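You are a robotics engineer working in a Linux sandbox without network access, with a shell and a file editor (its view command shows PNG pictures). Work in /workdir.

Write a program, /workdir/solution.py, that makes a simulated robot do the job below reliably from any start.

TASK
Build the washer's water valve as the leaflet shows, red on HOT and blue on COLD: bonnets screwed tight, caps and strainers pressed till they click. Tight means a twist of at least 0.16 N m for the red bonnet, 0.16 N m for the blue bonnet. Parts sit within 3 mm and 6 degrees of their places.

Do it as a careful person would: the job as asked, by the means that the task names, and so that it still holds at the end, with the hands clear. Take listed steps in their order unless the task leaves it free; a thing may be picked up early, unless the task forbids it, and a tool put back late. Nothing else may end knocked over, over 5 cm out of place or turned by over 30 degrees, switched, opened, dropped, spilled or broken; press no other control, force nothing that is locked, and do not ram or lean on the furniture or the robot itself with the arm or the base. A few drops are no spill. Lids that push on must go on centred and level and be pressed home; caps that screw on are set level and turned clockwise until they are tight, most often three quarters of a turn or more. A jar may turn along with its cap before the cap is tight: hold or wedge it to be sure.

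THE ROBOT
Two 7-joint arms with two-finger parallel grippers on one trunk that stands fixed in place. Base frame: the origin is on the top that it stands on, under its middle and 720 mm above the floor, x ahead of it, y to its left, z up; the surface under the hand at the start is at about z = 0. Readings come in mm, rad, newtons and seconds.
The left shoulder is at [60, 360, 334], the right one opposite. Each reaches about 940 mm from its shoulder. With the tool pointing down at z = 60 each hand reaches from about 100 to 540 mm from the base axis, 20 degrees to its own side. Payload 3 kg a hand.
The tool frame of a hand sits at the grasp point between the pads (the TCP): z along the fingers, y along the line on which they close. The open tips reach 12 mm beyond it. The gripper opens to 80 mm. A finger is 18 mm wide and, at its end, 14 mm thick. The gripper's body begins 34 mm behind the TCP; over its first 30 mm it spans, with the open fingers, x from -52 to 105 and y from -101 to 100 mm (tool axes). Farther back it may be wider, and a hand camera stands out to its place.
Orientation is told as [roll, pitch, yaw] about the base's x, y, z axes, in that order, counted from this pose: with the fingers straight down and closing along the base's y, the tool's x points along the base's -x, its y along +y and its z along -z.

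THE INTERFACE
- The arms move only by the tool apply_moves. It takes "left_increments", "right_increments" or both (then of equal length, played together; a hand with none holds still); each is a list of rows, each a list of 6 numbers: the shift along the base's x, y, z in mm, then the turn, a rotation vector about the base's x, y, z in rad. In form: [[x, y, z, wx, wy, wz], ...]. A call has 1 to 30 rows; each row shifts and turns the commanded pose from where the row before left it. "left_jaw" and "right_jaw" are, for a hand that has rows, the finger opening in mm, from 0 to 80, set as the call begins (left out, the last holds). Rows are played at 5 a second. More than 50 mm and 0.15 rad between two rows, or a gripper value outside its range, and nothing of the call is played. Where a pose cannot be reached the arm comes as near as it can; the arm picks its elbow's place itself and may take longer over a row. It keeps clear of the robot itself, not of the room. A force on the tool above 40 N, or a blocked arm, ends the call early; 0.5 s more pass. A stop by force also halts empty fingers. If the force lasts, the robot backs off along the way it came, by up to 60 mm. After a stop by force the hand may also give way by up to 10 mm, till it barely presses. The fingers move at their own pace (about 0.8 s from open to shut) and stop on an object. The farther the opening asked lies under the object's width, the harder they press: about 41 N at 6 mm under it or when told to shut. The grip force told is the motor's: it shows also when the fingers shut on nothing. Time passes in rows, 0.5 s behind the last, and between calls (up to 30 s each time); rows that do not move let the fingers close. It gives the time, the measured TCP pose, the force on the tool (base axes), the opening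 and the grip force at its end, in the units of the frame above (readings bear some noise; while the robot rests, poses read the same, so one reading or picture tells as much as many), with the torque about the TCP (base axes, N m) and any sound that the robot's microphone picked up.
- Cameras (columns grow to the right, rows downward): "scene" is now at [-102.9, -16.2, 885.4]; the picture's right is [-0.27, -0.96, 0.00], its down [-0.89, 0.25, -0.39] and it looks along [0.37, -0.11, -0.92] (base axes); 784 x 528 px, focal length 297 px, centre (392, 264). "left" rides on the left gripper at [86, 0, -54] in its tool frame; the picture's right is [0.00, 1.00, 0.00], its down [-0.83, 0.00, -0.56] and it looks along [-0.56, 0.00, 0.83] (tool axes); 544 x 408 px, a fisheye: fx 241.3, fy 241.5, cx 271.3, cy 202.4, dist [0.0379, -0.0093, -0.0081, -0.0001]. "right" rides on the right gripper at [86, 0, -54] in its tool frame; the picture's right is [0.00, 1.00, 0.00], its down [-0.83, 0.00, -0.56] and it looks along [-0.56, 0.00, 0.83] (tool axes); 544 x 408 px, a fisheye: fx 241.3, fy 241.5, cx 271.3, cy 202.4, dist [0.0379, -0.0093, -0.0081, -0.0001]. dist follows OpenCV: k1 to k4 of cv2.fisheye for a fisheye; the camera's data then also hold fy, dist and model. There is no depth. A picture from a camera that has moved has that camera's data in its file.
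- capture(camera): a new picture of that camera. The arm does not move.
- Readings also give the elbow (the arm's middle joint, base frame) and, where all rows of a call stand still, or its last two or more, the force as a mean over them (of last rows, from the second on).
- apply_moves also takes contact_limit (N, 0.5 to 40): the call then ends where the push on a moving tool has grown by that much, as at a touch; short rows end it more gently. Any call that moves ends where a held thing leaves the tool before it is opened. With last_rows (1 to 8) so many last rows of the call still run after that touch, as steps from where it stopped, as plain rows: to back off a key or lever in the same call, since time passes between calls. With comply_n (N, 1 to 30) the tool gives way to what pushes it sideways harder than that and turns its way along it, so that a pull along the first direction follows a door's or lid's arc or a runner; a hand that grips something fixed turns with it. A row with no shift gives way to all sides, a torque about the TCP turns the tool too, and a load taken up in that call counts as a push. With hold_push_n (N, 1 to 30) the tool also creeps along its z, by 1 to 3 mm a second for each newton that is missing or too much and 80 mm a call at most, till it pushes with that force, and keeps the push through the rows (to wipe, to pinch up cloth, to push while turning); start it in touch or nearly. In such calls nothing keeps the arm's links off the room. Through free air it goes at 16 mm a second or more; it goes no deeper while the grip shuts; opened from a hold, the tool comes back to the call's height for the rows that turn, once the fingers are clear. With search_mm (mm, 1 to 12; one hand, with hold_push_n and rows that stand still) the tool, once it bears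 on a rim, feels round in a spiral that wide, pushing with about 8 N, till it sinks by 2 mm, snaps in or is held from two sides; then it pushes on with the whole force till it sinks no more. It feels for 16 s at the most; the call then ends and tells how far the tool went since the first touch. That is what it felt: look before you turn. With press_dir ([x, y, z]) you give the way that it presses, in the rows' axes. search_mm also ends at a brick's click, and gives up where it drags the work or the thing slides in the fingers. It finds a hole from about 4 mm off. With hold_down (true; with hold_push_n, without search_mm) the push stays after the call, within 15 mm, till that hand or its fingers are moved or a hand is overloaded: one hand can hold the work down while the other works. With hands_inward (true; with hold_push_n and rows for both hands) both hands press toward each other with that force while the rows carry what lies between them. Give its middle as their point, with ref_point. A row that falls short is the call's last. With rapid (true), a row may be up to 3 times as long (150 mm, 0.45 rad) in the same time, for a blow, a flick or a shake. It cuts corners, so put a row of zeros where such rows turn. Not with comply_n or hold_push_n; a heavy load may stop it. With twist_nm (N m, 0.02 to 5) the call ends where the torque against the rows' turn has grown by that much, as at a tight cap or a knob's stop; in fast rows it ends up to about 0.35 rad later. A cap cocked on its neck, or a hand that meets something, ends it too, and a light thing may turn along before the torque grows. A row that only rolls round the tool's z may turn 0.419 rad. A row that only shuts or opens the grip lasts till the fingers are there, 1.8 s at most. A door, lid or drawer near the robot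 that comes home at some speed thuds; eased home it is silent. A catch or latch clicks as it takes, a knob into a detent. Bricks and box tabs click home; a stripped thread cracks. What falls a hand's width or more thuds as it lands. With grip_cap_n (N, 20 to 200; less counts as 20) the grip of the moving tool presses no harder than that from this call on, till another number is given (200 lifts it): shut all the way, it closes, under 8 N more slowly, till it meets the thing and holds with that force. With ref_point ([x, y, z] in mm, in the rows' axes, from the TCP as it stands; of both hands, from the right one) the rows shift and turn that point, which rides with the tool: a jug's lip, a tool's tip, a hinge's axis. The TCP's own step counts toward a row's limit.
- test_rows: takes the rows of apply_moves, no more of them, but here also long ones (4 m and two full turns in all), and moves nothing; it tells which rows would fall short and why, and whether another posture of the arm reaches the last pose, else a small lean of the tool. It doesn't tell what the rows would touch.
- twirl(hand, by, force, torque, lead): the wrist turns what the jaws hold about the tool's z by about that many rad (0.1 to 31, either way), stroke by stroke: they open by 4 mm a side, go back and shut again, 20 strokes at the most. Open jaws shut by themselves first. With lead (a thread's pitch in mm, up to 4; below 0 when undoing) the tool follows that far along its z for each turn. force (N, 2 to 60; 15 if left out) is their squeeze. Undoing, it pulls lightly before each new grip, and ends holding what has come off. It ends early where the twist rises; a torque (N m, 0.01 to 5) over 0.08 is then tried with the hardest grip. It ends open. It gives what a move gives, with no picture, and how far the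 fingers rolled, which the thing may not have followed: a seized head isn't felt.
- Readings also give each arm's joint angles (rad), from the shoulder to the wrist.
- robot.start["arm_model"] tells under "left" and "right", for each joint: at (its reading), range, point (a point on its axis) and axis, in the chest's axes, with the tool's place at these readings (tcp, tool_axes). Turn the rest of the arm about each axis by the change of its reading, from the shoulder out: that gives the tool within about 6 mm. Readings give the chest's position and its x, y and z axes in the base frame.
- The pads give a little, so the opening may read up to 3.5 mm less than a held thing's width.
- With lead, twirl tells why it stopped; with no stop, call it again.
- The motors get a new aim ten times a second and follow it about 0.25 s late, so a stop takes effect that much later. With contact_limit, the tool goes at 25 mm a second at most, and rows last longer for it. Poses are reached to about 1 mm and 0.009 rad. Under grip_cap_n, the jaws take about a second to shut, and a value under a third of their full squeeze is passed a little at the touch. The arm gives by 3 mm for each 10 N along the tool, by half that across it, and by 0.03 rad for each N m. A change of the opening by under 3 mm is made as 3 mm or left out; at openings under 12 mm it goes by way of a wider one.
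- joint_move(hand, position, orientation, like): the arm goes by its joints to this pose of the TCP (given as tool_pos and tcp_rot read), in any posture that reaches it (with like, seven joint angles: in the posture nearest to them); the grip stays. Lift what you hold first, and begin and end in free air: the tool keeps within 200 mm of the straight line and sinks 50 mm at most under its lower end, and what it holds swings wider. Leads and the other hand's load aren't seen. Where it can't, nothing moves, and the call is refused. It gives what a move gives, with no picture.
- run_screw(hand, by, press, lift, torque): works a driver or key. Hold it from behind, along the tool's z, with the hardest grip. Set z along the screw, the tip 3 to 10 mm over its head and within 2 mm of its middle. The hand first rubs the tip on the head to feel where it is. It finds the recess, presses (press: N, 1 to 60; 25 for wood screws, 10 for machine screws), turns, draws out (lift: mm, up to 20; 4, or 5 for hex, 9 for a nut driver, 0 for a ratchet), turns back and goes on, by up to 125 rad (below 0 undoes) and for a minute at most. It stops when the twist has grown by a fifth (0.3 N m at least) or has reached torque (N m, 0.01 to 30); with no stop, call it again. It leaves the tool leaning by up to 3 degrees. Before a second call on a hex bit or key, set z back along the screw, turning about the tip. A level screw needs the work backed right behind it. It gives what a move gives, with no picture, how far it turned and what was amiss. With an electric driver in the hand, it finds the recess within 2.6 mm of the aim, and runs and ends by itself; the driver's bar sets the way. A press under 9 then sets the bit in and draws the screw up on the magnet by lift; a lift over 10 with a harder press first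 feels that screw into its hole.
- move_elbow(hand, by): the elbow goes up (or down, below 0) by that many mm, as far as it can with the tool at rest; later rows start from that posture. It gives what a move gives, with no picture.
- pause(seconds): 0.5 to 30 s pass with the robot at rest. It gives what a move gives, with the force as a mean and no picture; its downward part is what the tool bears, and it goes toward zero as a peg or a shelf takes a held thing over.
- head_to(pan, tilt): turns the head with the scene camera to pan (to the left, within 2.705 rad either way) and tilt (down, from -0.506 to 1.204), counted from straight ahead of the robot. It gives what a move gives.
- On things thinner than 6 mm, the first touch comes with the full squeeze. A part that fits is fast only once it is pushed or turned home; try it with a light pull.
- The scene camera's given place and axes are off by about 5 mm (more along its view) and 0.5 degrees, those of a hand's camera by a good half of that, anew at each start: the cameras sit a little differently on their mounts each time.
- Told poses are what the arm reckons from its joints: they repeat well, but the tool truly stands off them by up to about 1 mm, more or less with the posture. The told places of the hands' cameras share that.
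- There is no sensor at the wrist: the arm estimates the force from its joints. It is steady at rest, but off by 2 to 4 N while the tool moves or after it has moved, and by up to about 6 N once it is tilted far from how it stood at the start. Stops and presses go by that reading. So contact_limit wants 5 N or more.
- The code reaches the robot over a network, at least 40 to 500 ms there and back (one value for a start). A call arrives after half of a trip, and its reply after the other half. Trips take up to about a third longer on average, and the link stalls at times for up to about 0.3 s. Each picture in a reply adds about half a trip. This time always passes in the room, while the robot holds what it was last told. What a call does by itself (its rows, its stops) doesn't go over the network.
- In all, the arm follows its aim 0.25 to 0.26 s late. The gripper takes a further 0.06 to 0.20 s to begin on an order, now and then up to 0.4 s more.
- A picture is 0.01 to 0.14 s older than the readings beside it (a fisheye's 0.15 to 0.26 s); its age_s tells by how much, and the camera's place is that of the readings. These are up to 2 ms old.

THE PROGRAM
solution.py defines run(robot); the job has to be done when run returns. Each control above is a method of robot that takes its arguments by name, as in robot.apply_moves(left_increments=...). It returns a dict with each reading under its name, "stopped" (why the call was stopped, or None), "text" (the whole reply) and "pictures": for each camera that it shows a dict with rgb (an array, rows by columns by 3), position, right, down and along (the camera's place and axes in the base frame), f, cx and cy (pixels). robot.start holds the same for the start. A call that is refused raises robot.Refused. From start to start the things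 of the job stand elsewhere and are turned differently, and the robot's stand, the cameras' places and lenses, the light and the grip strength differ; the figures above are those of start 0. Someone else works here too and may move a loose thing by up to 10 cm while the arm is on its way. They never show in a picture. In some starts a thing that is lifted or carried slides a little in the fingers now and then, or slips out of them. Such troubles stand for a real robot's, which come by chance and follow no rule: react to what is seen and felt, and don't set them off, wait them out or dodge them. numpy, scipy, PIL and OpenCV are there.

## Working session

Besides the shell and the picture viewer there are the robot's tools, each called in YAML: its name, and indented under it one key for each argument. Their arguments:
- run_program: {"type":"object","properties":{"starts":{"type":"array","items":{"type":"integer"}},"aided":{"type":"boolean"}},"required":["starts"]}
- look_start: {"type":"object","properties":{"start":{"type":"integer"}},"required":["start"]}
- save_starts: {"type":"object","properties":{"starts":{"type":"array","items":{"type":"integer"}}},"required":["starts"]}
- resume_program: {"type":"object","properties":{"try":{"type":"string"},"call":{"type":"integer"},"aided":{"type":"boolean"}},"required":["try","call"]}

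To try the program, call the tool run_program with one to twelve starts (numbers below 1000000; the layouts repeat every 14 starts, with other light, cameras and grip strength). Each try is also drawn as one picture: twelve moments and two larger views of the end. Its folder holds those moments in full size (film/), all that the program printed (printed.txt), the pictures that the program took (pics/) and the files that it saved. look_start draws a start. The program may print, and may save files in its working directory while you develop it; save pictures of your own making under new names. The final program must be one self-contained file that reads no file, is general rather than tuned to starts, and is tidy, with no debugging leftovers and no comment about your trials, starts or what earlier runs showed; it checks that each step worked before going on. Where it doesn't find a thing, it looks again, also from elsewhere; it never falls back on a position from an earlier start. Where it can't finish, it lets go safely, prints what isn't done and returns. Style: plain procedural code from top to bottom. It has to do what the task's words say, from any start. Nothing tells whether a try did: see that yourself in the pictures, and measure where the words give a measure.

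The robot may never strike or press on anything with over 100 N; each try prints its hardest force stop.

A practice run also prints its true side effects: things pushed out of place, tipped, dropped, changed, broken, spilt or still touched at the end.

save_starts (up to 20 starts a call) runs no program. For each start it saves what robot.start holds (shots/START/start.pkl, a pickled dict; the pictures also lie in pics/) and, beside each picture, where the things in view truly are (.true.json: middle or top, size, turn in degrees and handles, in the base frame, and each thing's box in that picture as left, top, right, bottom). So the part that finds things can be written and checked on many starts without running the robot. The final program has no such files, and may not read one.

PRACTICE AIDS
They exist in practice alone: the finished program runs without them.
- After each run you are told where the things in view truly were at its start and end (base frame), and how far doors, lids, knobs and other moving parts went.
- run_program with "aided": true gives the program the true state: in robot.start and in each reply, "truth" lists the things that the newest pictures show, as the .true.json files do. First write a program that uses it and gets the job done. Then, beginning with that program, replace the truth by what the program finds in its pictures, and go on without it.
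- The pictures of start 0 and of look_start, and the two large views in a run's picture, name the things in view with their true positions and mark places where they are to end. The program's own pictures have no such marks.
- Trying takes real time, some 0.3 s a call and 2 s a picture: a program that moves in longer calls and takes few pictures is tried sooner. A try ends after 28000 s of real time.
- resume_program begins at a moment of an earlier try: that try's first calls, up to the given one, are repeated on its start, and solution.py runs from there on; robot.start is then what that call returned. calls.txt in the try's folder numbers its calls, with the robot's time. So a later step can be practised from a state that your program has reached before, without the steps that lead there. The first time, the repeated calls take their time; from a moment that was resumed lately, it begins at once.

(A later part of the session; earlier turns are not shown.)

```bash
cd /workdir; cat src/50_camera.py src/55_edges.py src/60_find.py
```

```text
# ---------------------------------------------------------------- cameras

def camera_pose(picture):
    T = np.eye(4)
    axes = np.stack([picture["right"], picture["down"], picture["along"]], 1)
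    T[:3, :3] = Rotation.from_matrix(axes).as_matrix()
    T[:3, 3] = picture["position"]
    return T


def lens_factor(view, angle):
    return np.polyval(np.r_[view["dist"][::-1], 1], angle ** 2)


def project(view, points):
    x, y, z = np.moveaxis((np.asarray(points, float) - view["pose"][:3, 3]) @ view["pose"][:3, :3], -1, 0)
    if view["dist"] is None:
        scale = 1 / np.maximum(z, 1.0)
    else:
        r = np.hypot(x, y) + 1e-9
        angle = np.arctan2(r, z)
        scale = angle * lens_factor(view, np.minimum(angle, 1.3)) / r
    return np.stack([x * scale, y * scale], -1) * view["focal"] + view["centre"]


def rays(view, pixels):
    flat = (np.asarray(pixels, float) - view["centre"]) / view["focal"]
    ahead = np.ones_like(flat[..., :1])
    if view["dist"] is not None:
        r = angle = np.linalg.norm(flat, axis=-1, keepdims=True) + 1e-9
        for _ in range(6):
            angle = r / lens_factor(view, np.minimum(angle, 1.3))
        flat, ahead = flat / r * np.sin(angle), np.cos(angle)
    return unit(np.concatenate([flat, ahead], -1)) @ view["pose"][:3, :3].T


def on_level(view, pixels, z=0.0):
    """Where the pixels' rays meet the height z."""
    eye, d = view["pose"][:3, 3], rays(view, pixels)
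    return eye + d * (z - eye[2]) / np.minimum(d[..., 2:], -1e-3)


def sample(image, pixels, how=cv2.INTER_LINEAR):
    """The image's values at an array of pixels; zero outside it."""
    at = np.asarray(pixels, np.float32)
    grid = at if at.ndim == 3 else at.reshape(1, -1, 2)
    return cv2.remap(image, grid, None, how).reshape(at.shape[:-1] + image.shape[2:])


def make_view(camera, picture):
    """A picture with its corrected camera pose and its colours counted from the table's."""
    rgb = cv2.GaussianBlur(picture["rgb"].astype(np.float32), (0, 0), 0.7)
    fisheye = picture.get("model") == "fisheye"
    view = {"camera": camera, "rgb": rgb, "told": camera_pose(picture),
            "dist": np.array(picture["dist"]) if fisheye else None,
            "focal": np.array([picture["f"], picture.get("fy", picture["f"])]),
            "centre": np.array([picture["cx"], picture["cy"]])}
    view["pose"] = view["told"] @ S["mount"].get(camera, np.eye(4))
    view["pixels"] = np.dstack(np.meshgrid(np.arange(rgb.shape[1]), np.arange(rgb.shape[0]))).astype(float)
    view["rays"] = rays(view, view["pixels"][::2, ::2] + 0.5)
    view["blur"] = 3.0 if camera in S["mount"] else 9.0
    view["lit"] = np.linalg.norm(view["pixels"] - view["centre"], axis=2) < (262 if fisheye else 1e4)
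    r, g, b = np.moveaxis(np.log(rgb + 10), 2, 0)
    light, warmth, green = np.log(picture["rgb"] + np.float32(10)).mean(2), r - b, g - (r + b) / 2
    usable = view["lit"] & (light > 3.8) & (warmth > -0.62)
    table = usable & (warmth < np.percentile(warmth[usable], 3) + 0.08)
    warmth, green = warmth - np.median(warmth[table]), green - np.median(green[table])
    view["table"] = usable & (np.abs(warmth) < 0.1)
    weight = view["table"].astype(np.float32)
    around = ((cv2.blur(light * weight, (41, 41)) + 0.01 * np.median(light[table]))
              / (cv2.blur(weight, (41, 41)) + 0.01))
    view["colour"] = np.dstack([light - around, warmth, green]).astype(np.float32)
    view["hidden"] = robot_mask(view)
    return view


def cast(shape, eye, directions):
    """For each ray: the distance to the shape and the number of the piece that it meets, or -1."""
    depth = np.full(directions.shape[:-1], np.inf)
    piece = np.full(directions.shape[:-1], -1)
    for k, (T, half, is_round, _) in enumerate(shape):
        o, d = (eye - T[:3, 3]) @ T[:3, :3], directions @ T[:3, :3] + 1e-12
        middle, spread = -o / d, half / np.abs(d)
        near, far = middle - spread, middle + spread
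        if is_round:
            a, b = d[..., 0] ** 2 + d[..., 1] ** 2, d[..., :2] @ o[:2]
            square = b * b - a * (o[:2] @ o[:2] - half[0] ** 2)
            root = np.sqrt(np.maximum(square, 0))
            near = np.maximum(near[..., 2], (-b - root) / a)
            far = np.minimum(far[..., 2], (-b + root) / a)
        else:
            near, far = near.max(-1), far.min(-1)
        hit = (near < far) & (near > 0) & (near < depth)
        depth[hit], piece[hit] = near[hit], k
    return depth, piece


def draw_balls(view, mask, balls, spare):
    """Marks the pixels that the balls cover."""
    seen = balls[:, :3] - view["pose"][:3, 3]
    distance = np.linalg.norm(seen, axis=1)
    for towards, far, radius in zip(unit(seen), distance, balls[:, 3] + spare):
        if far > 1.3 * radius and towards @ view["pose"][:3, 2] > -0.1:
            u = unit(np.cross(towards, (0.3, 0.5, 0.8)))
            ring = np.cos(RING)[:, None] * u + np.sin(RING)[:, None] * np.cross(towards, u)
            points = view["pose"][:3, 3] + towards * np.sqrt(far ** 2 - radius ** 2) + ring * radius
            draw_hull(view, mask, points)


def draw_hull(view, mask, points):
    pixels = np.clip(project(view, points), -3000, 3000).round().astype(np.int32)
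    cv2.fillConvexPoly(mask, cv2.convexHull(pixels), 1)


RING = np.arange(12) * np.pi / 6


def robot_mask(view):
    mask = np.zeros(view["rgb"].shape[:2], np.uint8)
    draw_balls(view, mask, POST_BALLS[:-1], 8)
    for hand in HANDS:
        draw_balls(view, mask, np.array([(x, 360 * SIDE[hand] + y, 8, 26) for x in (-75, -40, -5, 30, 65) for y in (-76, 76)]), 0)
        balls = robot_balls(hand, S["joints"][hand], S["jaw"][hand])[0]
        if hand == view["camera"]:
            draw_balls(view, mask, balls[:13], 4)
            draw_balls(view, mask, balls[len(ARM_BALLS):len(ARM_BALLS) + len(HAND_BALLS)], 1)
            for side in (-1, 1):
                for y0, y1, z0, z1 in ((0, 15, -12, 13), (8, 27, -36, -6)):
                    corners = [(x, side * (S["jaw"][hand] / 2 + y), z) for x in (-10, 10) for y in (y0, y1) for z in (z0, z1)]
                    draw_hull(view, mask, apply(S["tool"][hand], corners))
        else:
            draw_balls(view, mask, balls, 8)
    return (mask > 0) | ~view["lit"]


# ---------------------------------------------------------------- fitting shapes to edges
# An edge point is a row: place, direction, and +1 or -1 where its outer or inner side is the lighter one.

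def ring_edge(x, y, z, radius, sign=0, count=32):
    a = (np.arange(count) + 0.5) * 2 * np.pi / count
    c, s, zero = np.cos(a), np.sin(a), np.zeros(count)
    return np.stack([x + radius * c, y + radius * s, z + zero, -s, c, zero, sign + zero], 1)


def line_edge(a, b):
    a, b = np.array(a, float), np.array(b, float)
    count = int(np.sqrt(np.linalg.norm(b - a)) * 1.4) + 1
    along = (np.arange(count)[:, None] + 0.5) / count
    return np.concatenate([a + along * (b - a), np.tile(np.r_[unit(b - a), 0], (count, 1))], 1)


def moved_edges(T, edges):
    return np.concatenate([apply(T, edges[:, :3]), edges[:, 3:6] @ T[:3, :3].T, edges[:, 6:]], 1)


def valve_edges():
    edges = [line_edge((-85, y, 3), (85, y, 3)) for y in (-85, 35)]
    for x in SEAT_X.values():
        side = 85 * np.sign(x)
        edges += [ring_edge(x, 0, 44, 3.75, 1, 24), ring_edge(x, 0, 50, 13.75, 1), ring_edge(x, 0, 50, 16.7, -1),
                  ring_edge(x, INLET_Y, 41, 10.2, 1, 40), ring_edge(x, INLET_Y, 41, 13.7, -1),
                  line_edge((side, -85, 3), (side, 35, 3))]
    return np.concatenate(edges)


def shape_edges(shape, eye):
    """The edges between colours that a shape shows to the eye, both in the shape's frame."""
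    edges = []
    for T, (a, b, c), is_round, _ in shape:
        if is_round:
            x, y, _ = apply(np.linalg.inv(T), eye)
            own = [ring_edge(0, 0, z, a, 0, int(12 + 1.6 * a)) for z in (-c, c)]
            if np.hypot(x, y) > 1.2 * a:
                for t in np.arctan2(y, x) + np.arccos(a / np.hypot(x, y)) * np.array([-1, 1]):
                    own.append(line_edge((a * np.cos(t), a * np.sin(t), -c), (a * np.cos(t), a * np.sin(t), c)))
        else:
            corners = np.array([(i * a, j * b, k * c) for i in (-1, 1) for j in (-1, 1) for k in (-1, 1)])
            own = [line_edge(corners[i], corners[i + bit]) for i in range(8) for bit in (1, 2, 4)
                   if not i & bit and np.abs(corners[i] - corners[i + bit]).max() > 5]
        edges.append(moved_edges(T, np.concatenate(own)))
    edges = np.concatenate(edges)
    across = 0.7 * unit(np.cross(edges[:, :3] - eye, edges[:, 3:6]))
    colours = np.array([piece[3] for piece in shape] + ["none"])
    one, two = (colours[cast(shape, eye, unit(edges[:, :3] + side * across - eye))[1]] for side in (-1, 1))
    return edges[one != two]


def in_sight(view, points, shape):
    eye = view["pose"][:3, 3]
    depth, _ = cast(shape, eye, unit(points - eye))
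    free = sample((~view["hidden"]).astype(np.uint8), project(view, points), cv2.INTER_NEAREST) > 0
    return free & (depth > np.linalg.norm(points - eye, axis=1) - 0.6)


def find_edges(view, edges, reach):
    """Where the picture shows each edge point: pixel, normal and weight."""
    at = project(view, edges[:, :3])
    normal = unit(project(view, edges[:, :3] + 0.1 * edges[:, 3:6]) - at)[:, ::-1] * (-1, 1)
    steps = np.arange(-reach, reach + 0.01, 0.25)
    profile = sample(view["rgb"], at[:, None] + steps[:, None] * normal[:, None], cv2.INTER_CUBIC)
    slope = np.gradient(profile, axis=1)
    sign = edges[:, 6:]
    strength = np.where(sign == 0, np.linalg.norm(slope, axis=2) / 1.7, sign * slope.mean(2))
    best = (strength * (1 - 0.4 * (steps / reach) ** 2)).argmax(1).clip(1, len(steps) - 2)
    before, peak, after = (strength[np.arange(len(best)), best + k] for k in (-1, 0, 1))
    offset = steps[best] + (0.125 * (before - after) / np.minimum(before - 2 * peak + after, -1e-6)).clip(-0.5, 0.5)
    clear = (peak > 1.0) & (np.abs(offset) < reach - 0.3)
    return at + offset[:, None] * normal, normal, np.where(clear, np.minimum(peak / 4, 1), 0)


def fit_edges(sights, spread, reaches):
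    """The values that lay edges onto the pictures, and the share of the edges that is found there.

    A sight is (edges in their own frame, the shape that may hide them, a function from the values to
    the view and the edges' pose); spread tells how far from zero each value is expected to lie."""
    values, spread = np.zeros(len(spread)), np.array(spread, float)
    for reach in reaches:
        matches = []
        for edges, hiding, placing in sights:
            view, T = placing(values)
            seen = edges[in_sight(view, apply(T, edges[:, :3]), hiding(T))]
            if len(seen):
                matches.append((placing, seen[:, :3], find_edges(view, moved_edges(T, seen), reach)))
        if not matches:
            return values, 0.0

        def offsets(v):
            return np.concatenate([((project(view, apply(T, points)) - at) * normal).sum(1)
                                   for placing, points, (at, normal, _) in matches for view, T in [placing(v)]])

        weight = np.concatenate([found[2] for _, _, found in matches])
        for _ in range(3):
            off = offsets(values)
            J = np.stack([(offsets(values + 0.01 * step) - off) * 100 for step in np.diag(spread)], 1)
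            trust = weight / (1 + (off / (0.22 * reach)) ** 2) / (0.35 * reach) ** 2
            gain = (J.T * trust) @ J + np.eye(len(spread))
            values = values - spread * np.linalg.solve(gain, (J.T * trust) @ off + values / spread)
    return values, np.mean((weight > 0) & (np.abs(offsets(values)) < 0.9))


def held_shape():
    return placed(S["tool"][S["working"]], shape_of(S["held"])) if S["held"] else []


def valve_sight(placing):
    rest = shapes_of(S["fixed"][1:] + S["loose"]) + held_shape()
    return valve_edges(), lambda T: placed(T, SHAPES["valve"]) + rest, placing


def calibrate(views, valve):
    """Fits the camera's place on the hand and the valve's pose to pictures from several sides."""
    def placing(view):
        return lambda v: (dict(view, pose=view["told"] @ pose(v[:3], v[3:6])),
                          nudged(valve, np.r_[v[6:8], 0, 0, 0, v[8]]))

    values, share = fit_edges([valve_sight(placing(view)) for view in views],
                              [3, 3, 4, 0.006, 0.006, 0.006, 4, 4, 0.03], (9, 7, 5, 4, 3, 2, 2))
    return pose(values[:3], values[3:6]), placing(views[0])(values)[1], share


def fit_valve(view, valve):
    values, _ = fit_edges([valve_sight(lambda v: (view, nudged(valve, v)))],
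                          [1, 1, 0.4, 0.003, 0.003, 0.005], (4, 3, 2, 2))
    return nudged(valve, values)


def fit_thing(view, thing, spread, reaches, frame, others=()):
    """Refines a thing's pose; the spread is told along the axes of frame, and about its origin."""
    shape = SHAPES[thing["kind"]]
    edges = shape_edges(shape, apply(np.linalg.inv(thing["pose"]), view["pose"][:3, 3]))
    own, hiding = np.linalg.inv(frame) @ thing["pose"], shapes_of(others)

    def placing(v):
        return view, frame @ pose(v[:3], v[3:]) @ own

    values, share = fit_edges([(edges, lambda T: placed(T, shape) + hiding, placing)], spread, reaches)
    return placing(values)[1], share


# ---------------------------------------------------------------- finding things

COLOURS = {  # light, warmth and green as counted from the table's, and how much each of them varies
    "table": ((-0.15, 0.02, 0), (0.45, 0.1, 0.06)), "black": ((-1.15, 0.28, 0), (0.75, 0.24, 0.09)),
    "cream": ((0.3, 0.43, 0.02), (0.45, 0.14, 0.06)), "white": ((0.35, 0.31, 0), (0.45, 0.14, 0.06)),
    "steel": ((0, 0.28, 0), (0.6, 0.16, 0.08)), "gauze": ((-0.4, 0.1, 0), (0.45, 0.16, 0.06)),
    "plate": ((0.1, 0.28, 0), (0.5, 0.1, 0.06)), "paper": ((0, 0.38, 0), (1.0, 0.25, 0.12)),
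    "bore": ((-0.5, 0.52, 0.03), (0.7, 0.16, 0.06)), "wood": ((0, 0.92, 0.08), (0.7, 0.26, 0.09)),
    "yellow": ((-0.35, 1.1, 0.31), (0.7, 0.55, 0.18)), "red": ((-0.5, 1.25, -0.45), (1.25, 0.7, 0.28)),
    "blue": ((-0.6, -0.75, -0.09), (1.4, 0.5, 0.15))}
PARTS = ("diaphragm", "red bonnet", "blue bonnet", "plunger", "coil", "red cap", "blue cap", "strainer", "holder")


def likeness(colour, name):
    mean, spread = np.array(COLOURS[name], np.float32)
    return np.exp(-0.5 * ((((colour - mean) / spread) ** 2).sum(-1)) ** 2 / 2)


def find_table(view):
    """Keeps the table's pose and half size, and the wall along its far side."""
    warmth = view["colour"][..., 1]
    blue = ((warmth > -0.12) & (warmth < 0.15) & (view["colour"][..., 0] > -0.8) & ~view["hidden"]).astype(np.uint8)
    _, labels, stats, _ = cv2.connectedComponentsWithStats(cv2.morphologyEx(blue, cv2.MORPH_OPEN, np.ones((7, 7))))
    large = 1 + np.flatnonzero(stats[1:, 4] > 0.08 * stats[1:, 4].max())
    points = on_level(view, view["pixels"][np.isin(labels, large)])[:, :2]
    middle, size, angle = cv2.minAreaRect(points.astype(np.float32))
    yaw = np.radians(angle) + np.pi / 2 * (size[0] < size[1])
    yaw += np.pi * (np.dot(middle, (-np.sin(yaw), np.cos(yaw))) < 0)
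    S["table"], S["table_half"] = pose((*middle, 0), yaw * UP), np.array([max(size), min(size)]) / 2
    S["wall"] = np.r_[S["table"][:3, 1], S["table"][:3, 1] @ S["table"][:3, 3] + S["table_half"][1] + 10]


def on_table(points, inset):
    return (np.abs(apply(np.linalg.inv(S["table"]), points)[..., :2]) < S["table_half"] - inset).all(-1)


def table_grid(step, inset):
    x, y = (np.linspace(-half, half, int(2 * half / step) + 1) for half in S["table_half"] - inset)
    return apply(S["table"], np.dstack(np.meshgrid(x, y, [0.0])).reshape(-1, 3))


def covered(view, shape, spare):
    """The pixels that a shape covers, if it is grown by spare."""
    depth, _ = cast(grown(shape, spare), view["pose"][:3, 3], view["rays"])
    return cv2.resize((depth < np.inf).astype(np.uint8), view["hidden"].shape[::-1]) > 0


def clear_pixels(view, shape):
    """The pixels that look steeply at the table, past the robot and the given shape."""
    ground = on_level(view, view["pixels"])
    steep = unit(view["pose"][:3, 3] - ground)[..., 2] > 0.33
    return steep & on_table(ground, 14) & ~view["hidden"] & ~covered(view, shape, view["blur"])


def make_patch(view, clear, middle, half, cell):
    """A square of the picture around a point, turned to face the camera; its cells are measured at that point."""
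    eye = view["pose"][:3, 3]
    across = unit(np.cross(view["pose"][:3, 1], middle - eye))
    steps = cell * np.arange(-int(half / cell), int(half / cell) + 1)
    points = middle + np.dstack(np.meshgrid(steps, steps)) @ np.array([across, np.cross(unit(middle - eye), across)])
    pixels = project(view, points)
    colour, seen = sample(view["colour"], pixels), sample(clear.astype(np.float32), pixels)
    return {"middle": middle, "points": points, "cell": cell, "eye": eye, "colour": colour, "seen": seen,
            "table": likeness(colour, "table"), "gains": {}}


def gain_of(patch, names):
    """For each cell of a patch: how much better one of the named colours explains it than the table does."""
    if names not in patch["gains"]:
        like = np.max([likeness(patch["colour"], name) for name in names.split(" or ")], 0)
        patch["gains"][names] = patch["seen"] * (1.1 * like - patch["table"] - 0.1)
    return patch["gains"][names]


def slid(thing, eye, point):
    """The thing moved along the table till its heart lies on the line from the eye through a point."""
    heart = heart_of(thing)
    goal = eye + (point - eye) * (heart[2] - eye[2]) / min(point[2] - eye[2], -1)
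    return {"kind": thing["kind"], "pose": shifted(thing["pose"], (goal - heart) * (1, 1, 0))}


def match(patch, thing, reach, hiding=()):
    """Shifts a thing by up to reach from the patch's middle, to where it explains the picture best."""
    eye, n = patch["eye"], int(reach / patch["cell"])
    inner = np.s_[n:len(patch["seen"]) - n]
    shape = shape_of(slid(thing, eye, patch["middle"]))
    _, piece = cast(shape + shapes_of(hiding), eye, unit(patch["points"][inner, inner] - eye))
    piece[piece >= len(shape)] = -1
    names = np.array([p[3] for p in shape] + ["none"])[piece]
    gain = sum(cv2.matchTemplate(gain_of(patch, name), (names == name).astype(np.float32), cv2.TM_CCORR)
               for name in {p[3] for p in shape})
    i, j = np.unravel_index(gain.argmax(), gain.shape)
    seen, table = (patch[key][i:i + len(piece), j:j + len(piece)] for key in ("seen", "table"))
    inside = piece >= 0
    rim = ~inside & (cv2.dilate(inside.astype(np.uint8), np.ones((3, 3)), iterations=int(9 / patch["cell"]) + 1) > 0)
    thing = slid(thing, eye, patch["points"][i + len(piece) // 2, j + len(piece) // 2])
    away = eye - heart_of(thing)
    return dict(thing, gain=gain[i, j] * (patch["cell"] / np.linalg.norm(patch["middle"] - eye)) ** 2,  # a solid angle
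                fit=gain[i, j] / (seen[inside].sum() + 1),  # from -1 on bare table to 1 where all colours agree
                seen=seen[inside].sum() / (inside.sum() + 1),
                free=(seen * table)[rim].sum() / (rim.sum() + 1),  # the share of its outline that borders on table
                error=0.01 * (away @ away) / away[2] + 40 * (1 - seen[rim].sum() / max(rim.sum(), 1)))


def polished(view, clear, thing, size):
    """A thing turned and shifted in ever smaller steps to explain the picture best."""
    for turn in (0.26, 0.26, 0.13, 0.06) if has_heading(thing) else (0, 0):
        patch = make_patch(view, clear, heart_of(thing), 1.6 * size, size / 28)
        thing = max((match(patch, dict(thing, pose=pose(turn=by * UP) @ thing["pose"]), 0.2 * size)
                     for by in {0, -turn, turn}), key=lambda thing: thing["gain"])
    return thing


def best_thing(view, clear, seed, kinds, size):
    """The thing of about this size that explains the picture near a seed best."""
    patch = make_patch(view, clear, seed, 2 * size, size / 24)
    tried = []
    for kind in kinds:
        shown = max(np.maximum(gain_of(patch, piece[3]), 0).sum() for piece in SHAPES[kind][:2]) * patch["cell"] ** 2
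        for attitude in attitudes(kind) if shown > 30 or kind == "strainer" else ():
            things = [{"kind": kind, "pose": rest_pose(kind, seed, yaw, attitude)} for yaw in RING]
            found = [match(patch, thing, 0.6 * size) for thing in things[:12 if has_heading(things[0]) else 1]]
            tried.append(max(found, key=lambda thing: thing["gain"]))
    refined = [polished(view, clear, thing, size) for thing in sorted(tried, key=lambda thing: -thing["gain"])[:4]]
    return max(refined, key=lambda thing: thing["gain"] * (1 if is_upright(thing) else 0.9), default=None)


def match_at(view, clear, thing, reach, hiding=()):
    """How well a thing explains the picture within reach of where it is thought to be."""
    return match(make_patch(view, clear, heart_of(thing), 60 + reach, 1.3), thing, reach, hiding)


def gains_along(patch, shape):
    """For each cell of a patch: the distance to a shape, and the gain of the colour that it shows there."""
    depth, piece = cast(shape, patch["eye"], unit(patch["points"] - patch["eye"]))
    gains = np.array([gain_of(patch, name) for name in [p[3] for p in shape] + ["table"]])
    return depth, np.take_along_axis(gains, piece[None], 0)[0]


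def backdrop(view, middle):
    """A patch round a point, with what the valve and the table would show there."""
    patch = make_patch(view, ~view["hidden"], middle, 50, 0.7)
    patch["behind"] = gains_along(patch, shapes_of(S["fixed"]))
    return patch


def evidence(patch, thing):
    """For each cell that a part covers: how much better the part explains it than the backdrop does."""
    (depth, gain), (far, without) = gains_along(patch, shape_of(thing)), patch["behind"]
    return (gain - without)[depth < far]


def best_fit(view, thing, starts, spread, frame, others=()):
    """Fits a part from several starting poses; gives the fit that agrees best with edges, colours and belief."""
    patch = backdrop(view, heart_of(thing))
    scale, fits = np.abs(evidence(patch, thing)).sum() + 1, []
    for start in starts:
        T, share = fit_thing(view, dict(thing, pose=start), spread, (4, 4, 3, 2, 2), frame, others)
        fits.append(dict(thing, pose=T, share=share))
    return max(fits, key=lambda fit: fit["share"] + evidence(patch, fit).sum() / scale
               - 0.02 * np.linalg.norm(heart_of(fit) - heart_of(thing)))


def spun(T, turns):
    return [T @ pose(turn=turn * UP) for turn in turns]


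def sharpened(view, thing, others):
    """A loose part laid onto the picture's edges, with the share of its edges that is found."""
    spread = [2, 2, 0.2, 1e-3, 1e-3, 0.08 if has_heading(thing) else 1e-3]
    others = [t for t in others if t["kind"] != thing["kind"] or apart(t, thing) > 30]
    turns = (0, -0.1, 0.1, -0.2, 0.2) if thing["kind"] == "coil" and is_upright(thing) else [0]
    return best_fit(view, thing, spun(thing["pose"], turns), spread, pose(heart_of(thing)), others)


def fallen_plunger(view, clear, holder):
    """The best match for a plunger that lies on or by the holder, leans on it, or sticks in a hole at a slant."""
    x, y, yaw = (a.ravel() for a in np.mgrid[-104:105:4, -68:69:4, 0:6.2:np.pi / 20])
    level = np.stack([np.cos(yaw), np.sin(yaw), 0 * yaw], 1)
    run, _ = cast(SHAPES["holder"], np.stack([x, y, 1 + 0 * x], 1), level)
    on_top, in_hole = (np.abs(x) < 55) & (np.abs(y) < 20), (np.abs(x) == 28) & (y == 0)
    slope = np.select([in_hole, run < 47], [1.1, np.arctan2(22, run)], 0)
    feet = np.stack([x, y, np.select([in_hole, on_top], [16, 26.8], 4.8 * np.cos(slope))], 1)
    axes = level * np.cos(slope)[:, None] + np.sin(slope)[:, None] * UP
    points = feet[:, None] + axes[:, None] * np.linspace(1, 51, 6)[:, None]
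    eye = apply(np.linalg.inv(holder["pose"]), view["pose"][:3, 3])
    free = cast(SHAPES["holder"], eye, unit(points - eye))[0] > np.linalg.norm(points - eye, axis=2)
    steel = cv2.GaussianBlur(clear * likeness(view["colour"], "steel"), (0, 0), 3)
    pixels = project(view, apply(holder["pose"], points)).round().astype(int).clip(0, np.array(steel.shape[::-1]) - 1)
    k = (free * steel[pixels[..., 1], pixels[..., 0]]).sum(1).argmax()
    T = holder["pose"] @ pose(feet[k], yaw[k] * UP) @ pose(turn=(0, np.pi / 2 - slope[k], 0))
    return {"kind": "plunger", "pose": T}


def plungers_at(view, clear, holder):
    """The plungers that stand in the holder's holes, or have fallen by it; only a hand's camera can tell."""
    if view["camera"] not in HANDS:
        return []
    holder["pose"], _ = fit_thing(view, holder, [3, 3, 0.1, 1e-3, 1e-3, 0.06], (5, 3, 2), holder["pose"])
    plungers = [{"kind": "plunger", "pose": holder["pose"] @ pose(hole)} for hole in HOLDER_HOLES]
    found = [dict(match_at(view, clear, plunger, 4, [holder]), **plunger) for plunger in plungers]
    found = [plunger for plunger in found if plunger["fit"] > 0.15 and plunger["seen"] > 0.5]
    if "plunger" in S["fell"]:
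        found = [plunger for plunger in found if sharpened(view, plunger, [holder])["share"] > 0.6]
        for _ in range(2 - len(found)):
            clear = clear & ~covered(view, shapes_of(found), 3)
            plunger = match_at(view, clear, fallen_plunger(view, clear, holder), 3, [holder])
            if plunger["fit"] < 0.35 or plunger["seen"] < 0.5:
                break
            found.append(plunger)
    return found


def is_plain(thing):
    """Whether a match can be believed; pale parts look like bits of the robot, so they have to stand free."""
    least_free = {"plunger": 0.7, "strainer": 0.5, "diaphragm": 0.4}.get(thing["kind"], 0.15)
    return thing["fit"] > 0.3 and thing["seen"] > 0.35 and thing["free"] > least_free


def find_things(view, clear, kinds, size, middle, reach):
    """The things of these kinds within reach of a place, the plainest first."""
    clear, things = clear.copy(), []
    steps = np.arange(-reach, reach, size / 10)
    grid = np.dstack(np.meshgrid(middle[0] + steps, middle[1] + steps, [size / 3]))
    pixels = project(view, grid)
    left = sample(clear * (1 - likeness(view["colour"], "table")), pixels)
    for _ in range(30):
        heat = cv2.GaussianBlur(left, (0, 0), 1.6)
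        if heat.max() < 0.25:
            break
        seed = grid.reshape(-1, 3)[heat.argmax()]
        thing = best_thing(view, clear, seed, kinds, size)
        if thing and is_plain(thing):
            group = [thing] + (plungers_at(view, clear, thing) if thing["kind"] == "holder" else [])
            things += group
            clear &= ~covered(view, shapes_of(group), view["blur"] / 2)
            left = left * sample(clear.astype(np.float32), pixels)
            if left.flat[heat.argmax()] < 0.1:
                continue
        left = left * (np.linalg.norm(grid - seed, axis=2) > 0.4 * size)
    return things
```

```bash
cd /workdir; cat src/65_world.py src/70_choose.py
```

```text
# ---------------------------------------------------------------- keeping track of the things

def look(camera):
    note(S["robot"].pause(seconds=0.5))
    return make_view(camera, S["robot"].capture(camera=camera)["pictures"][camera])


def apart(a, b):
    return np.linalg.norm((middle_of(a) - middle_of(b))[:2])


def is_gone(view, clear, thing):
    """Whether the picture shows bare table where a thing was."""
    best = match_at(view, clear, thing, min(thing["error"], 12))
    return best["seen"] > 0.9 and best["fit"] < -0.5


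def is_same(old, new):
    """Whether a new sighting stands for an older one; a holder also stands for the plungers that were in it."""
    if new["kind"] == "holder" and old["kind"] == "plunger":
        return is_upright(old) and apart(old, new) < 45
    if "holder" in (old["kind"], new["kind"]):
        return old["kind"] == new["kind"] and apart(old, new) < 70
    return apart(old, new) < 16 + min(old["error"] + new["error"], 16)


def loose_pixels(view):
    """The pixels that may show loose things."""
    return clear_pixels(view, shapes_of(S["fixed"]) + grown(shape_of(S["leaflet"]), 7) + held_shape())


def keep_ends(new, rivals):
    """A lying part whose ends look alike is taken to point as it did, or else away from where it fell."""
    if new["kind"] in S["fell"] and family(new["kind"]) in ("plunger", "coil", "cap") and is_lying(new):
        ways = [old["pose"][:3, 2] for old in rivals if old["kind"] == new["kind"] and is_lying(old)]
        if (ways + [middle_of(new) - S["fell"][new["kind"]]])[0][:2] @ new["pose"][:2, 2] < 0:
            new["pose"] = end_for_end(new)


def update_things(view, middle, reach):
    """Brings the list of loose things in line with a picture, within reach of a place; gives what it shows."""
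    clear = loose_pixels(view)
    kinds = [kind for kind in PARTS if sum(t["kind"] == kind for t in S["fixed"]) < (1 if " " in kind else 2)]
    seen = find_things(view, clear, kinds, 42, middle, reach)
    things = [old for old in S["loose"] if not is_gone(view, clear, old)]
    for new in seen:
        rivals = [old for old in things if is_same(old, new)]
        keep_ends(new, rivals)
        if all(new["error"] < old["error"] + 2 for old in rivals if (old["kind"], new["kind"]) != ("plunger", "holder")):
            things = [old for old in things if not any(old is rival for rival in rivals)] + [new]
    S["loose"] = things
    return seen


def look_around(hand, reach=170):
    """A picture from the hand, and the things that it shows near the fingers."""
    view = look(hand)
    return view, update_things(view, S["tool"][hand][:3, 3] + 40 * S["tool"][hand][:3, 2], reach)


def go_to_rest(hand):
    if not any(travel(hand, S["rest"][hand]) for _ in range(3)):
        raise Trouble(f"the {hand} arm finds no way to its resting place")


def park():
    if S["working"]:
        go_to_rest(S["working"])
    S["working"] = None


def approach(hand, tool, posture):
    """Goes to the posture above a tool pose, and tells whether it got there; if not, that pose is barred."""
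    if S["working"] != hand:
        park()
    S["working"] = hand
    there = travel(hand, posture)
    if not there:
        S["barred"].append((hand, tool))
    return there


def go_above(hands, tools, jaw=80, height=1):
    """Takes one of the empty hands that high above the handiest of some poses; gives that pose, or None."""
    for hand in sorted(hands, key=lambda hand: hand != S["working"]):
        for _ in range(3):
            found = best_approaches(hand, surroundings(hand), tools, jaw, height, near_posture(hand), 1)
            if not found:
                break
            if approach(hand, *found[0][1:]):
                return found[0][1]
    return None


def find_stage(view):
    """Finds the table, the leaflet and the valve in a scene picture; tells whether all are there."""
    find_table(view)
    known = []
    for kind, size in (("leaflet", 330), ("valve", 120)):
        found = find_things(view, clear_pixels(view, shapes_of(known)), [kind], size, S["table"][:3, 3], 750)
        found = [thing for thing in found if thing["fit"] > 0.5]
        if not found:
            return False
        known.append(max(found, key=lambda thing: thing["gain"]))
    leaflet, valve = known
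    leaflet["pose"], _ = fit_thing(view, leaflet, [8, 8, 0.1, 1e-3, 1e-3, 0.04], (4, 3, 2), leaflet["pose"])
    S.update(leaflet=leaflet, fixed=[valve], middle=valve["pose"][:3, 3])
    return True


def calibrate_hand(hand):
    """Looks at the valve from several sides to learn the camera's true place; gives the pictures and the valve."""
    valve, views = S["fixed"][0]["pose"], []
    for turn in (0, 0.8):
        for yaw in turn + np.arange(4) * np.pi / 2:
            tools = [valve @ pose((0, -25, 0)) @ tool_pose((0, 0, 125), yaw, lean) @ pose((-25, 0, 0))
                     for lean in (0, 0.25, -0.25, 0.4)]
            if go_above([hand], tools) is not None:
                views.append(look(hand))
        if len(views) < 2:
            continue
        seen = [best_thing(view, clear_pixels(view, shape_of(S["leaflet"])), valve[:3, 3], ["valve"], 90) for view in views]
        offsets = [np.r_[t["pose"][:3, 3] - valve[:3, 3], turn_between(valve, t["pose"])] for t in seen if t]
        mount, fitted, share = calibrate(views, nudged(valve, np.median(offsets or [np.zeros(6)], 0)))
        if share > 0.6:
            S["mount"][hand] = mount
            return [dict(view, pose=view["told"] @ mount) for view in views], fitted
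    raise Trouble(f"the {hand} camera does not make out the valve")


def survey():
    """Finds all things, parks the arms and calibrates the cameras on the valve."""
    first = make_view("scene", S["robot"].start["pictures"]["scene"])
    for pan in (0, 0.4, -0.4, None):
        if find_stage(first):
            break
        if pan is None:
            raise Trouble("the valve or the leaflet is not to be seen")
        note(S["robot"].head_to(pan=pan, tilt=1.15))
        first = look("scene")
    S["builder"] = "left" if S["middle"][1] < 0 else "right"
    S["rest"] = {hand: resting_posture(hand) for hand in HANDS}
    for hand in HANDS:
        slide(hand, shifted(S["tool"][hand], max(355 - S["tool"][hand][2, 3], 0) * UP), jaw=80)
    for hand in (other(S["builder"]), S["builder"]):
        go_to_rest(hand)
    second = look("scene")
    find_stage(second)
    views, _ = calibrate_hand(other(S["builder"]))
    more, valve = calibrate_hand(S["builder"])
    shift = valve[:3, 3] - S["middle"]
    S["mount"]["scene"] = np.linalg.inv(second["told"]) @ shifted(second["told"], shift)
    S["fixed"][0]["pose"], S["middle"], S["lost at"] = valve, valve[:3, 3], valve[:3, 3]
    S["leaflet"]["pose"], S["table"] = shifted(S["leaflet"]["pose"], shift), shifted(S["table"], shift)
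    for view in (first, second):
        update_things(dict(view, pose=shifted(view["pose"], shift)), S["table"][:3, 3], 750)
    for view in views + more:
        update_things(view, S["middle"], 330)


def known(kind):
    """The loose things of a kind, the surest and nearest first."""
    things = [thing for thing in S["loose"] if thing["kind"] == kind]
    return sorted(things, key=lambda t: np.linalg.norm(middle_of(t) - S["middle"]) + 10 * t["error"] - 500 * t["fit"])


def look_at(spot):
    """Looks at a place from above, each time from another side."""
    tool = go_above(HANDS, [tool_pose((spot[0], spot[1], 150), yaw) for yaw in SPINS[::2]])
    if tool is not None:
        S["barred"] += [(S["working"], T) for T in spun(tool, (-0.5, 0, 0.5))]
        look_around(S["working"], 260)


def search(kind):
    """Looks for a part: at likely places, then with the scene camera, then from above all over the table."""
    likely = [middle_of(thing) for thing in S["loose"] if (thing["kind"] == "holder" and kind == "plunger")
              or (thing["kind"] in ("strainer", "diaphragm") and thing["error"] > 8 and thing["fit"] < 0.7)]
    for spot in [S["lost at"]] * 2 * (kind in S["fell"]) + likely:
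        if not known(kind):
            look_at(spot)
    if not known(kind):
        park()
        update_things(look("scene"), S["table"][:3, 3], 750)
    for spot in sorted(table_grid(190, 110), key=lambda spot: np.linalg.norm(spot - S["lost at"])):
        if not known(kind):
            look_at(spot)
    if not known(kind):
        raise Trouble(f"no {kind} is to be found")


# ---------------------------------------------------------------- choosing grips and places

GRIPS = {  # how far along its axis a part is held standing and lying, how deep the fingers reach, and their openings
    "diaphragm": (20.5, 10, 12, 30, 46), "bonnet": (42, 43, 12, 36, 62), "plunger": (53, 47, 2.5, 30, 72),
    "coil": (32, 36, 6, 54, 54), "cap": (22, 20, 12, 46, 46), "strainer": (28.5, 31.5, 12, 32, 32)}
SITES = {  # a part's place along y and its height when home; how far above that it hovers, enters, comes to rest
    "diaphragm": (0, 43, 33, 7, 0), "bonnet": (0, 42, 42, 13, 7), "plunger": (0, 61, 57, 41, 9),
    "coil": (0, 58, 72, 56, 0), "cap": (0, 93, 39, 21, 1.5), "strainer": (INLET_Y, 28, 47, 13, 1.5)}
SPINS = np.radians(np.arange(0, 360, 15))
LEANS = (0, 0.25, -0.25, 0.45, -0.45, 0.65, 0.8)
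LIFT = 76.0


def opening(kind, in_hand):
    """How wide the jaws open round a part that lies so in the tool's frame: wider across its foot, or end to end."""
    at_foot, endwise = np.linalg.inv(in_hand)[2, 3] < 18, abs(in_hand[1, 2]) > 0.5
    return GRIPS[family(kind)][4 if at_foot != endwise else 3]


def fitters(kind):
    """The hands that may fit a part; only the builder, the farther arm, has room to screw."""
    return [S["builder"], other(S["builder"])][:1 if family(kind) == "bonnet" else 2]


def tip_depth(lean):
    """How far the fingers' lowest corner lies under the tool's point."""
    return 12 * np.cos(lean) + 9 * abs(np.sin(lean))


def grips_on(thing, leans, along=None, yaws=(0, np.pi)):
    """The tool poses in which the fingers hold a part across its axis."""
    T, (standing, lying, depth, _, _) = thing["pose"], GRIPS[family(thing["kind"])]
    if is_lying(thing):
        x, y, z = apply(T, (0, 0, along or lying))
        return [tool_pose((x, y, max(z - depth, 2.5) + tip_depth(lean)), np.arctan2(T[1, 2], T[0, 2]) + yaw, lean)
                for lean in leans for yaw in yaws]
    T = T if is_upright(thing) else end_for_end(thing)
    yaws = SPINS[np.abs(np.sin(SPINS)) > 0.8] if thing["kind"] == "coil" else SPINS
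    return [T @ tool_pose((0, 0, standing - 12 + tip_depth(lean)), yaw, lean) for lean in leans for yaw in yaws]


def spare_grips_on(thing):
    """Groups of further grips for a lying part: a bonnet by its ring, a plunger end to end."""
    if is_lying(thing) and thing["kind"] == "plunger":
        return [[tool @ pose((side, 0, 0)) for tool in grips_on(thing, LEANS[:1], 26, (np.pi / 2, -np.pi / 2))
                 for side in (0, 8.5, -8.5)]]
    if is_lying(thing) and family(thing["kind"]) == "bonnet":
        pinch = pose((-22, 0, 9), (0, np.pi / 2, 0))
        return [[T for lean in (0, 0.35, -0.35, 0.6, -0.6)
                 for T in spun(thing["pose"] @ pose(turn=lean * UP) @ pinch, (np.pi / 2, -np.pi / 2))],
                grips_on(thing, LEANS, 9)]
    return []


def reaching_grips_on(thing):
    """Grips at the steepest slants and with the fingers' very ends, for a part in a tight corner."""
    return [shifted(tool, up * UP - 5 * unit(tool[:3, 2] * (1, 1, 0)))
            for tool in grips_on(thing, (-0.45, -0.6, 0.8, 0.95)) for up in (0, 3)]


def is_barred(hand, tool):
    return any(np.linalg.norm((tool - barred)[:3, 3]) < 30 and np.linalg.norm(turn_between(tool, barred)) < 0.3
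               for barred_hand, barred in S["barred"] if barred_hand == hand)


def best_approaches(hand, around, tools, jaw, height, near, enough=3):
    """(cost, tool pose, posture that high above it) for some of the poses that the hand can come straight down to."""
    balls = carried(np.array(tools), hand_balls(jaw))
    spare = hand_spare(around, balls)
    for z in np.linspace(0, height, 4)[1:]:
        if (spare > 0).any():
            spare[spare > 0] = np.minimum(spare[spare > 0], hand_spare(around, balls[spare > 0] + (0, 0, z, 0)))
    here = link_poses(hand, near)[0, 8]
    turns = np.array([np.linalg.norm(turn_between(here, tool)) for tool in tools])
    leans = np.arccos(np.minimum([-tool[2, 2] for tool in tools], 1))
    guess = 0.1 * turns + 2 * (leans - leans.min()) + 0.08 * np.maximum(8 - spare, 0)
    found = []
    for k in np.argsort(guess):
        if spare[k] > 0 and len(found) < enough and not is_barred(hand, tools[k]):
            best = best_posture(hand, around, [shifted(tools[k], height * UP), tools[k]], near)
            if best:
                found.append((guess[k] + best[0], tools[k], best[1]))
    return sorted(found, key=lambda f: f[0])


def near_posture(hand):
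    return S["joints"][hand] if S["working"] == hand else S["rest"][hand]


def picks(hand, thing, tools, ignore, enough=3):
    if not tools:
        return []
    jaw = opening(thing["kind"], np.linalg.inv(tools[0]) @ thing["pose"])
    return best_approaches(hand, surroundings(hand, ignore), tools, jaw, LIFT, near_posture(hand), enough)


def is_in_view(kind, in_hand):
    """Whether the hand's camera can tell how a part is turned; for a coil it has to face the terminals."""
    return kind != "coil" or in_hand[0, 1] > 0


def ways_home(hand, in_hand, enough):
    """The approaches that bring the part in work home, as the hand holds it."""
    kind, home = S["home"]["kind"], S["home"]["pose"]
    steepest = {"plunger": 0.89, "bonnet": 0.08}.get(family(kind), 0.2)
    if hand not in fitters(kind) or -in_hand[2, 2] < np.cos(steepest) or not is_in_view(kind, in_hand):
        return []
    tools = [T @ np.linalg.inv(in_hand) for T in spun(home, [0] if kind == "coil" else SPINS)]
    return best_approaches(hand, surroundings(hand), tools, opening(kind, in_hand), SITES[family(kind)][2],
                           near_posture(hand), enough)


def can_fit(hand, in_hand):
    key = hand, tuple(in_hand[:3, 1 if S["home"]["kind"] == "coil" else 2:3].round(2).flat)
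    if key not in S["can fit"]:
        S["can fit"][key] = bool(ways_home(hand, in_hand, 1))
    return S["can fit"][key]


def fitting_picks(hand, thing, ignore, enough=3):
    """Picks that lead straight home; a plunger, which stands badly on the table, may be held at a slant."""
    is_aslant = abs(np.sin(2 * tilt_of(thing["pose"]))) > 0.2
    for lean in () if is_aslant else LEANS + (0.88,) if thing["kind"] == "plunger" else [0]:
        tools = [tool for tool in grips_on(thing, [lean]) if can_fit(hand, np.linalg.inv(tool) @ thing["pose"])]
        found = picks(hand, thing, tools, ignore, enough)
        if found:
            return found
    return []


def righted(thing, tool):
    """The most upright attitude in which the hand, by leaning, can set a part down after this grip."""
    in_hand = np.linalg.inv(tool) @ thing["pose"]
    tools = [tool_pose((0, 0, 0), 0, lean) for lean in np.linspace(-0.8, 1.1, 20)]
    balls = carried(np.array(tools), hand_balls(0))
    return min((T @ in_hand for T, lowest in zip(tools, (balls[..., 2] - balls[..., 3]).min(1))
                if lowest + reach_along(placed(T @ in_hand, SHAPES[thing["kind"]]), -UP) > 1.2 or T is tools[8]),
               key=tilt_of)


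def righting_picks(hand, thing, ignore, enough=3):
    """Picks after which a lying part can be stood up, or one on its head be laid down."""
    if is_upright(thing) or thing["kind"] == "plunger":
        return []
    most = (1.1 if thing["kind"] == "diaphragm" else 0.38) if is_lying(thing) else 2.0
    tools = [tool for tool in grips_on(thing, (0.8, 0.7, -0.5, -0.4)) if tilt_of(righted(thing, tool)) < most]
    return picks(hand, thing, tools, ignore, enough)


def can_go_on(hand, thing, ignore):
    return any(fitting_picks(h, thing, ignore, 1) or righting_picks(h, thing, ignore, 1)
               for h in dict.fromkeys([hand, S["builder"]]))


def free_spots(thing):
    """Places on the table with room for a part, the best first."""
    spots = table_grid(32, 65)
    spots = spots[np.linalg.norm(spots - S["middle"], axis=1) < 420]
    balls = np.c_[spots + 15 * UP, np.full(len(spots), 30)][:, None]
    around = surroundings(S["builder"], [thing])
    gap = np.min([shape_gap(balls, around["shape"]), room_gap(balls) - 25, ball_gap(balls, around["robot"]) - 20], 0)
    cost = (np.linalg.norm(spots - S["middle"], axis=1) - 5 * gap
            + 0.3 * np.linalg.norm(spots - thing["pose"][:3, 3], axis=1))
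    return [spots[k] for k in np.argsort(cost) if gap[k] > 10]


def best_put(hand, thing, in_hand, attitude, near):
    """(tool pose, posture above it, the part afterwards) to set a part down for its next step, or None."""
    kind, around, jaw = thing["kind"], surroundings(hand, [thing]), opening(thing["kind"], in_hand)
    best, least = None, np.inf
    for rank, spot in enumerate(free_spots(thing)[:100]):
        if least < 1.2 + 0.04 * rank:
            break
        after = {"kind": kind, "pose": rest_pose(kind, spot, 0, settled(kind, attitude))}
        if not has_heading(after) and not can_go_on(hand, after, [thing]):
            continue
        tools = [rest_pose(kind, spot, yaw, attitude) @ np.linalg.inv(in_hand) for yaw in SPINS]
        for cost, tool, posture in best_approaches(hand, around, tools, jaw, LIFT, near, 8 if is_lying(after) else 4):
            after = {"kind": kind, "pose": rest_pose(kind, spot, 0, settled(kind, tool @ in_hand))}
            if cost + 0.02 * rank < least and can_go_on(hand, after, [thing]):
                best, least = (tool, posture, after), cost + 0.02 * rank
    return best


def next_step(thing):
    """(hand, tool pose, posture above it, attitude in which to set the part down or None to fit it), or None."""
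    hands = sorted(HANDS, key=lambda hand: hand != S["builder"])
    for hand in hands:
        for _, tool, posture in fitting_picks(hand, thing, [thing]):
            return hand, tool, posture, None
        for _, tool, posture in righting_picks(hand, thing, [thing]):
            if best_put(hand, thing, np.linalg.inv(tool) @ thing["pose"], righted(thing, tool), posture):
                return hand, tool, posture, righted(thing, tool)
    attitude = settled(thing["kind"], thing["pose"])
    for tools in [grips_on(thing, LEANS[:3]), grips_on(thing, LEANS[3:]), *spare_grips_on(thing),
                  reaching_grips_on(thing)]:
        for hand in hands:
            for _, tool, posture in picks(hand, thing, tools, [thing]):
                if best_put(hand, thing, np.linalg.inv(tool) @ thing["pose"], attitude, posture):
                    return hand, tool, posture, attitude
    return None
```

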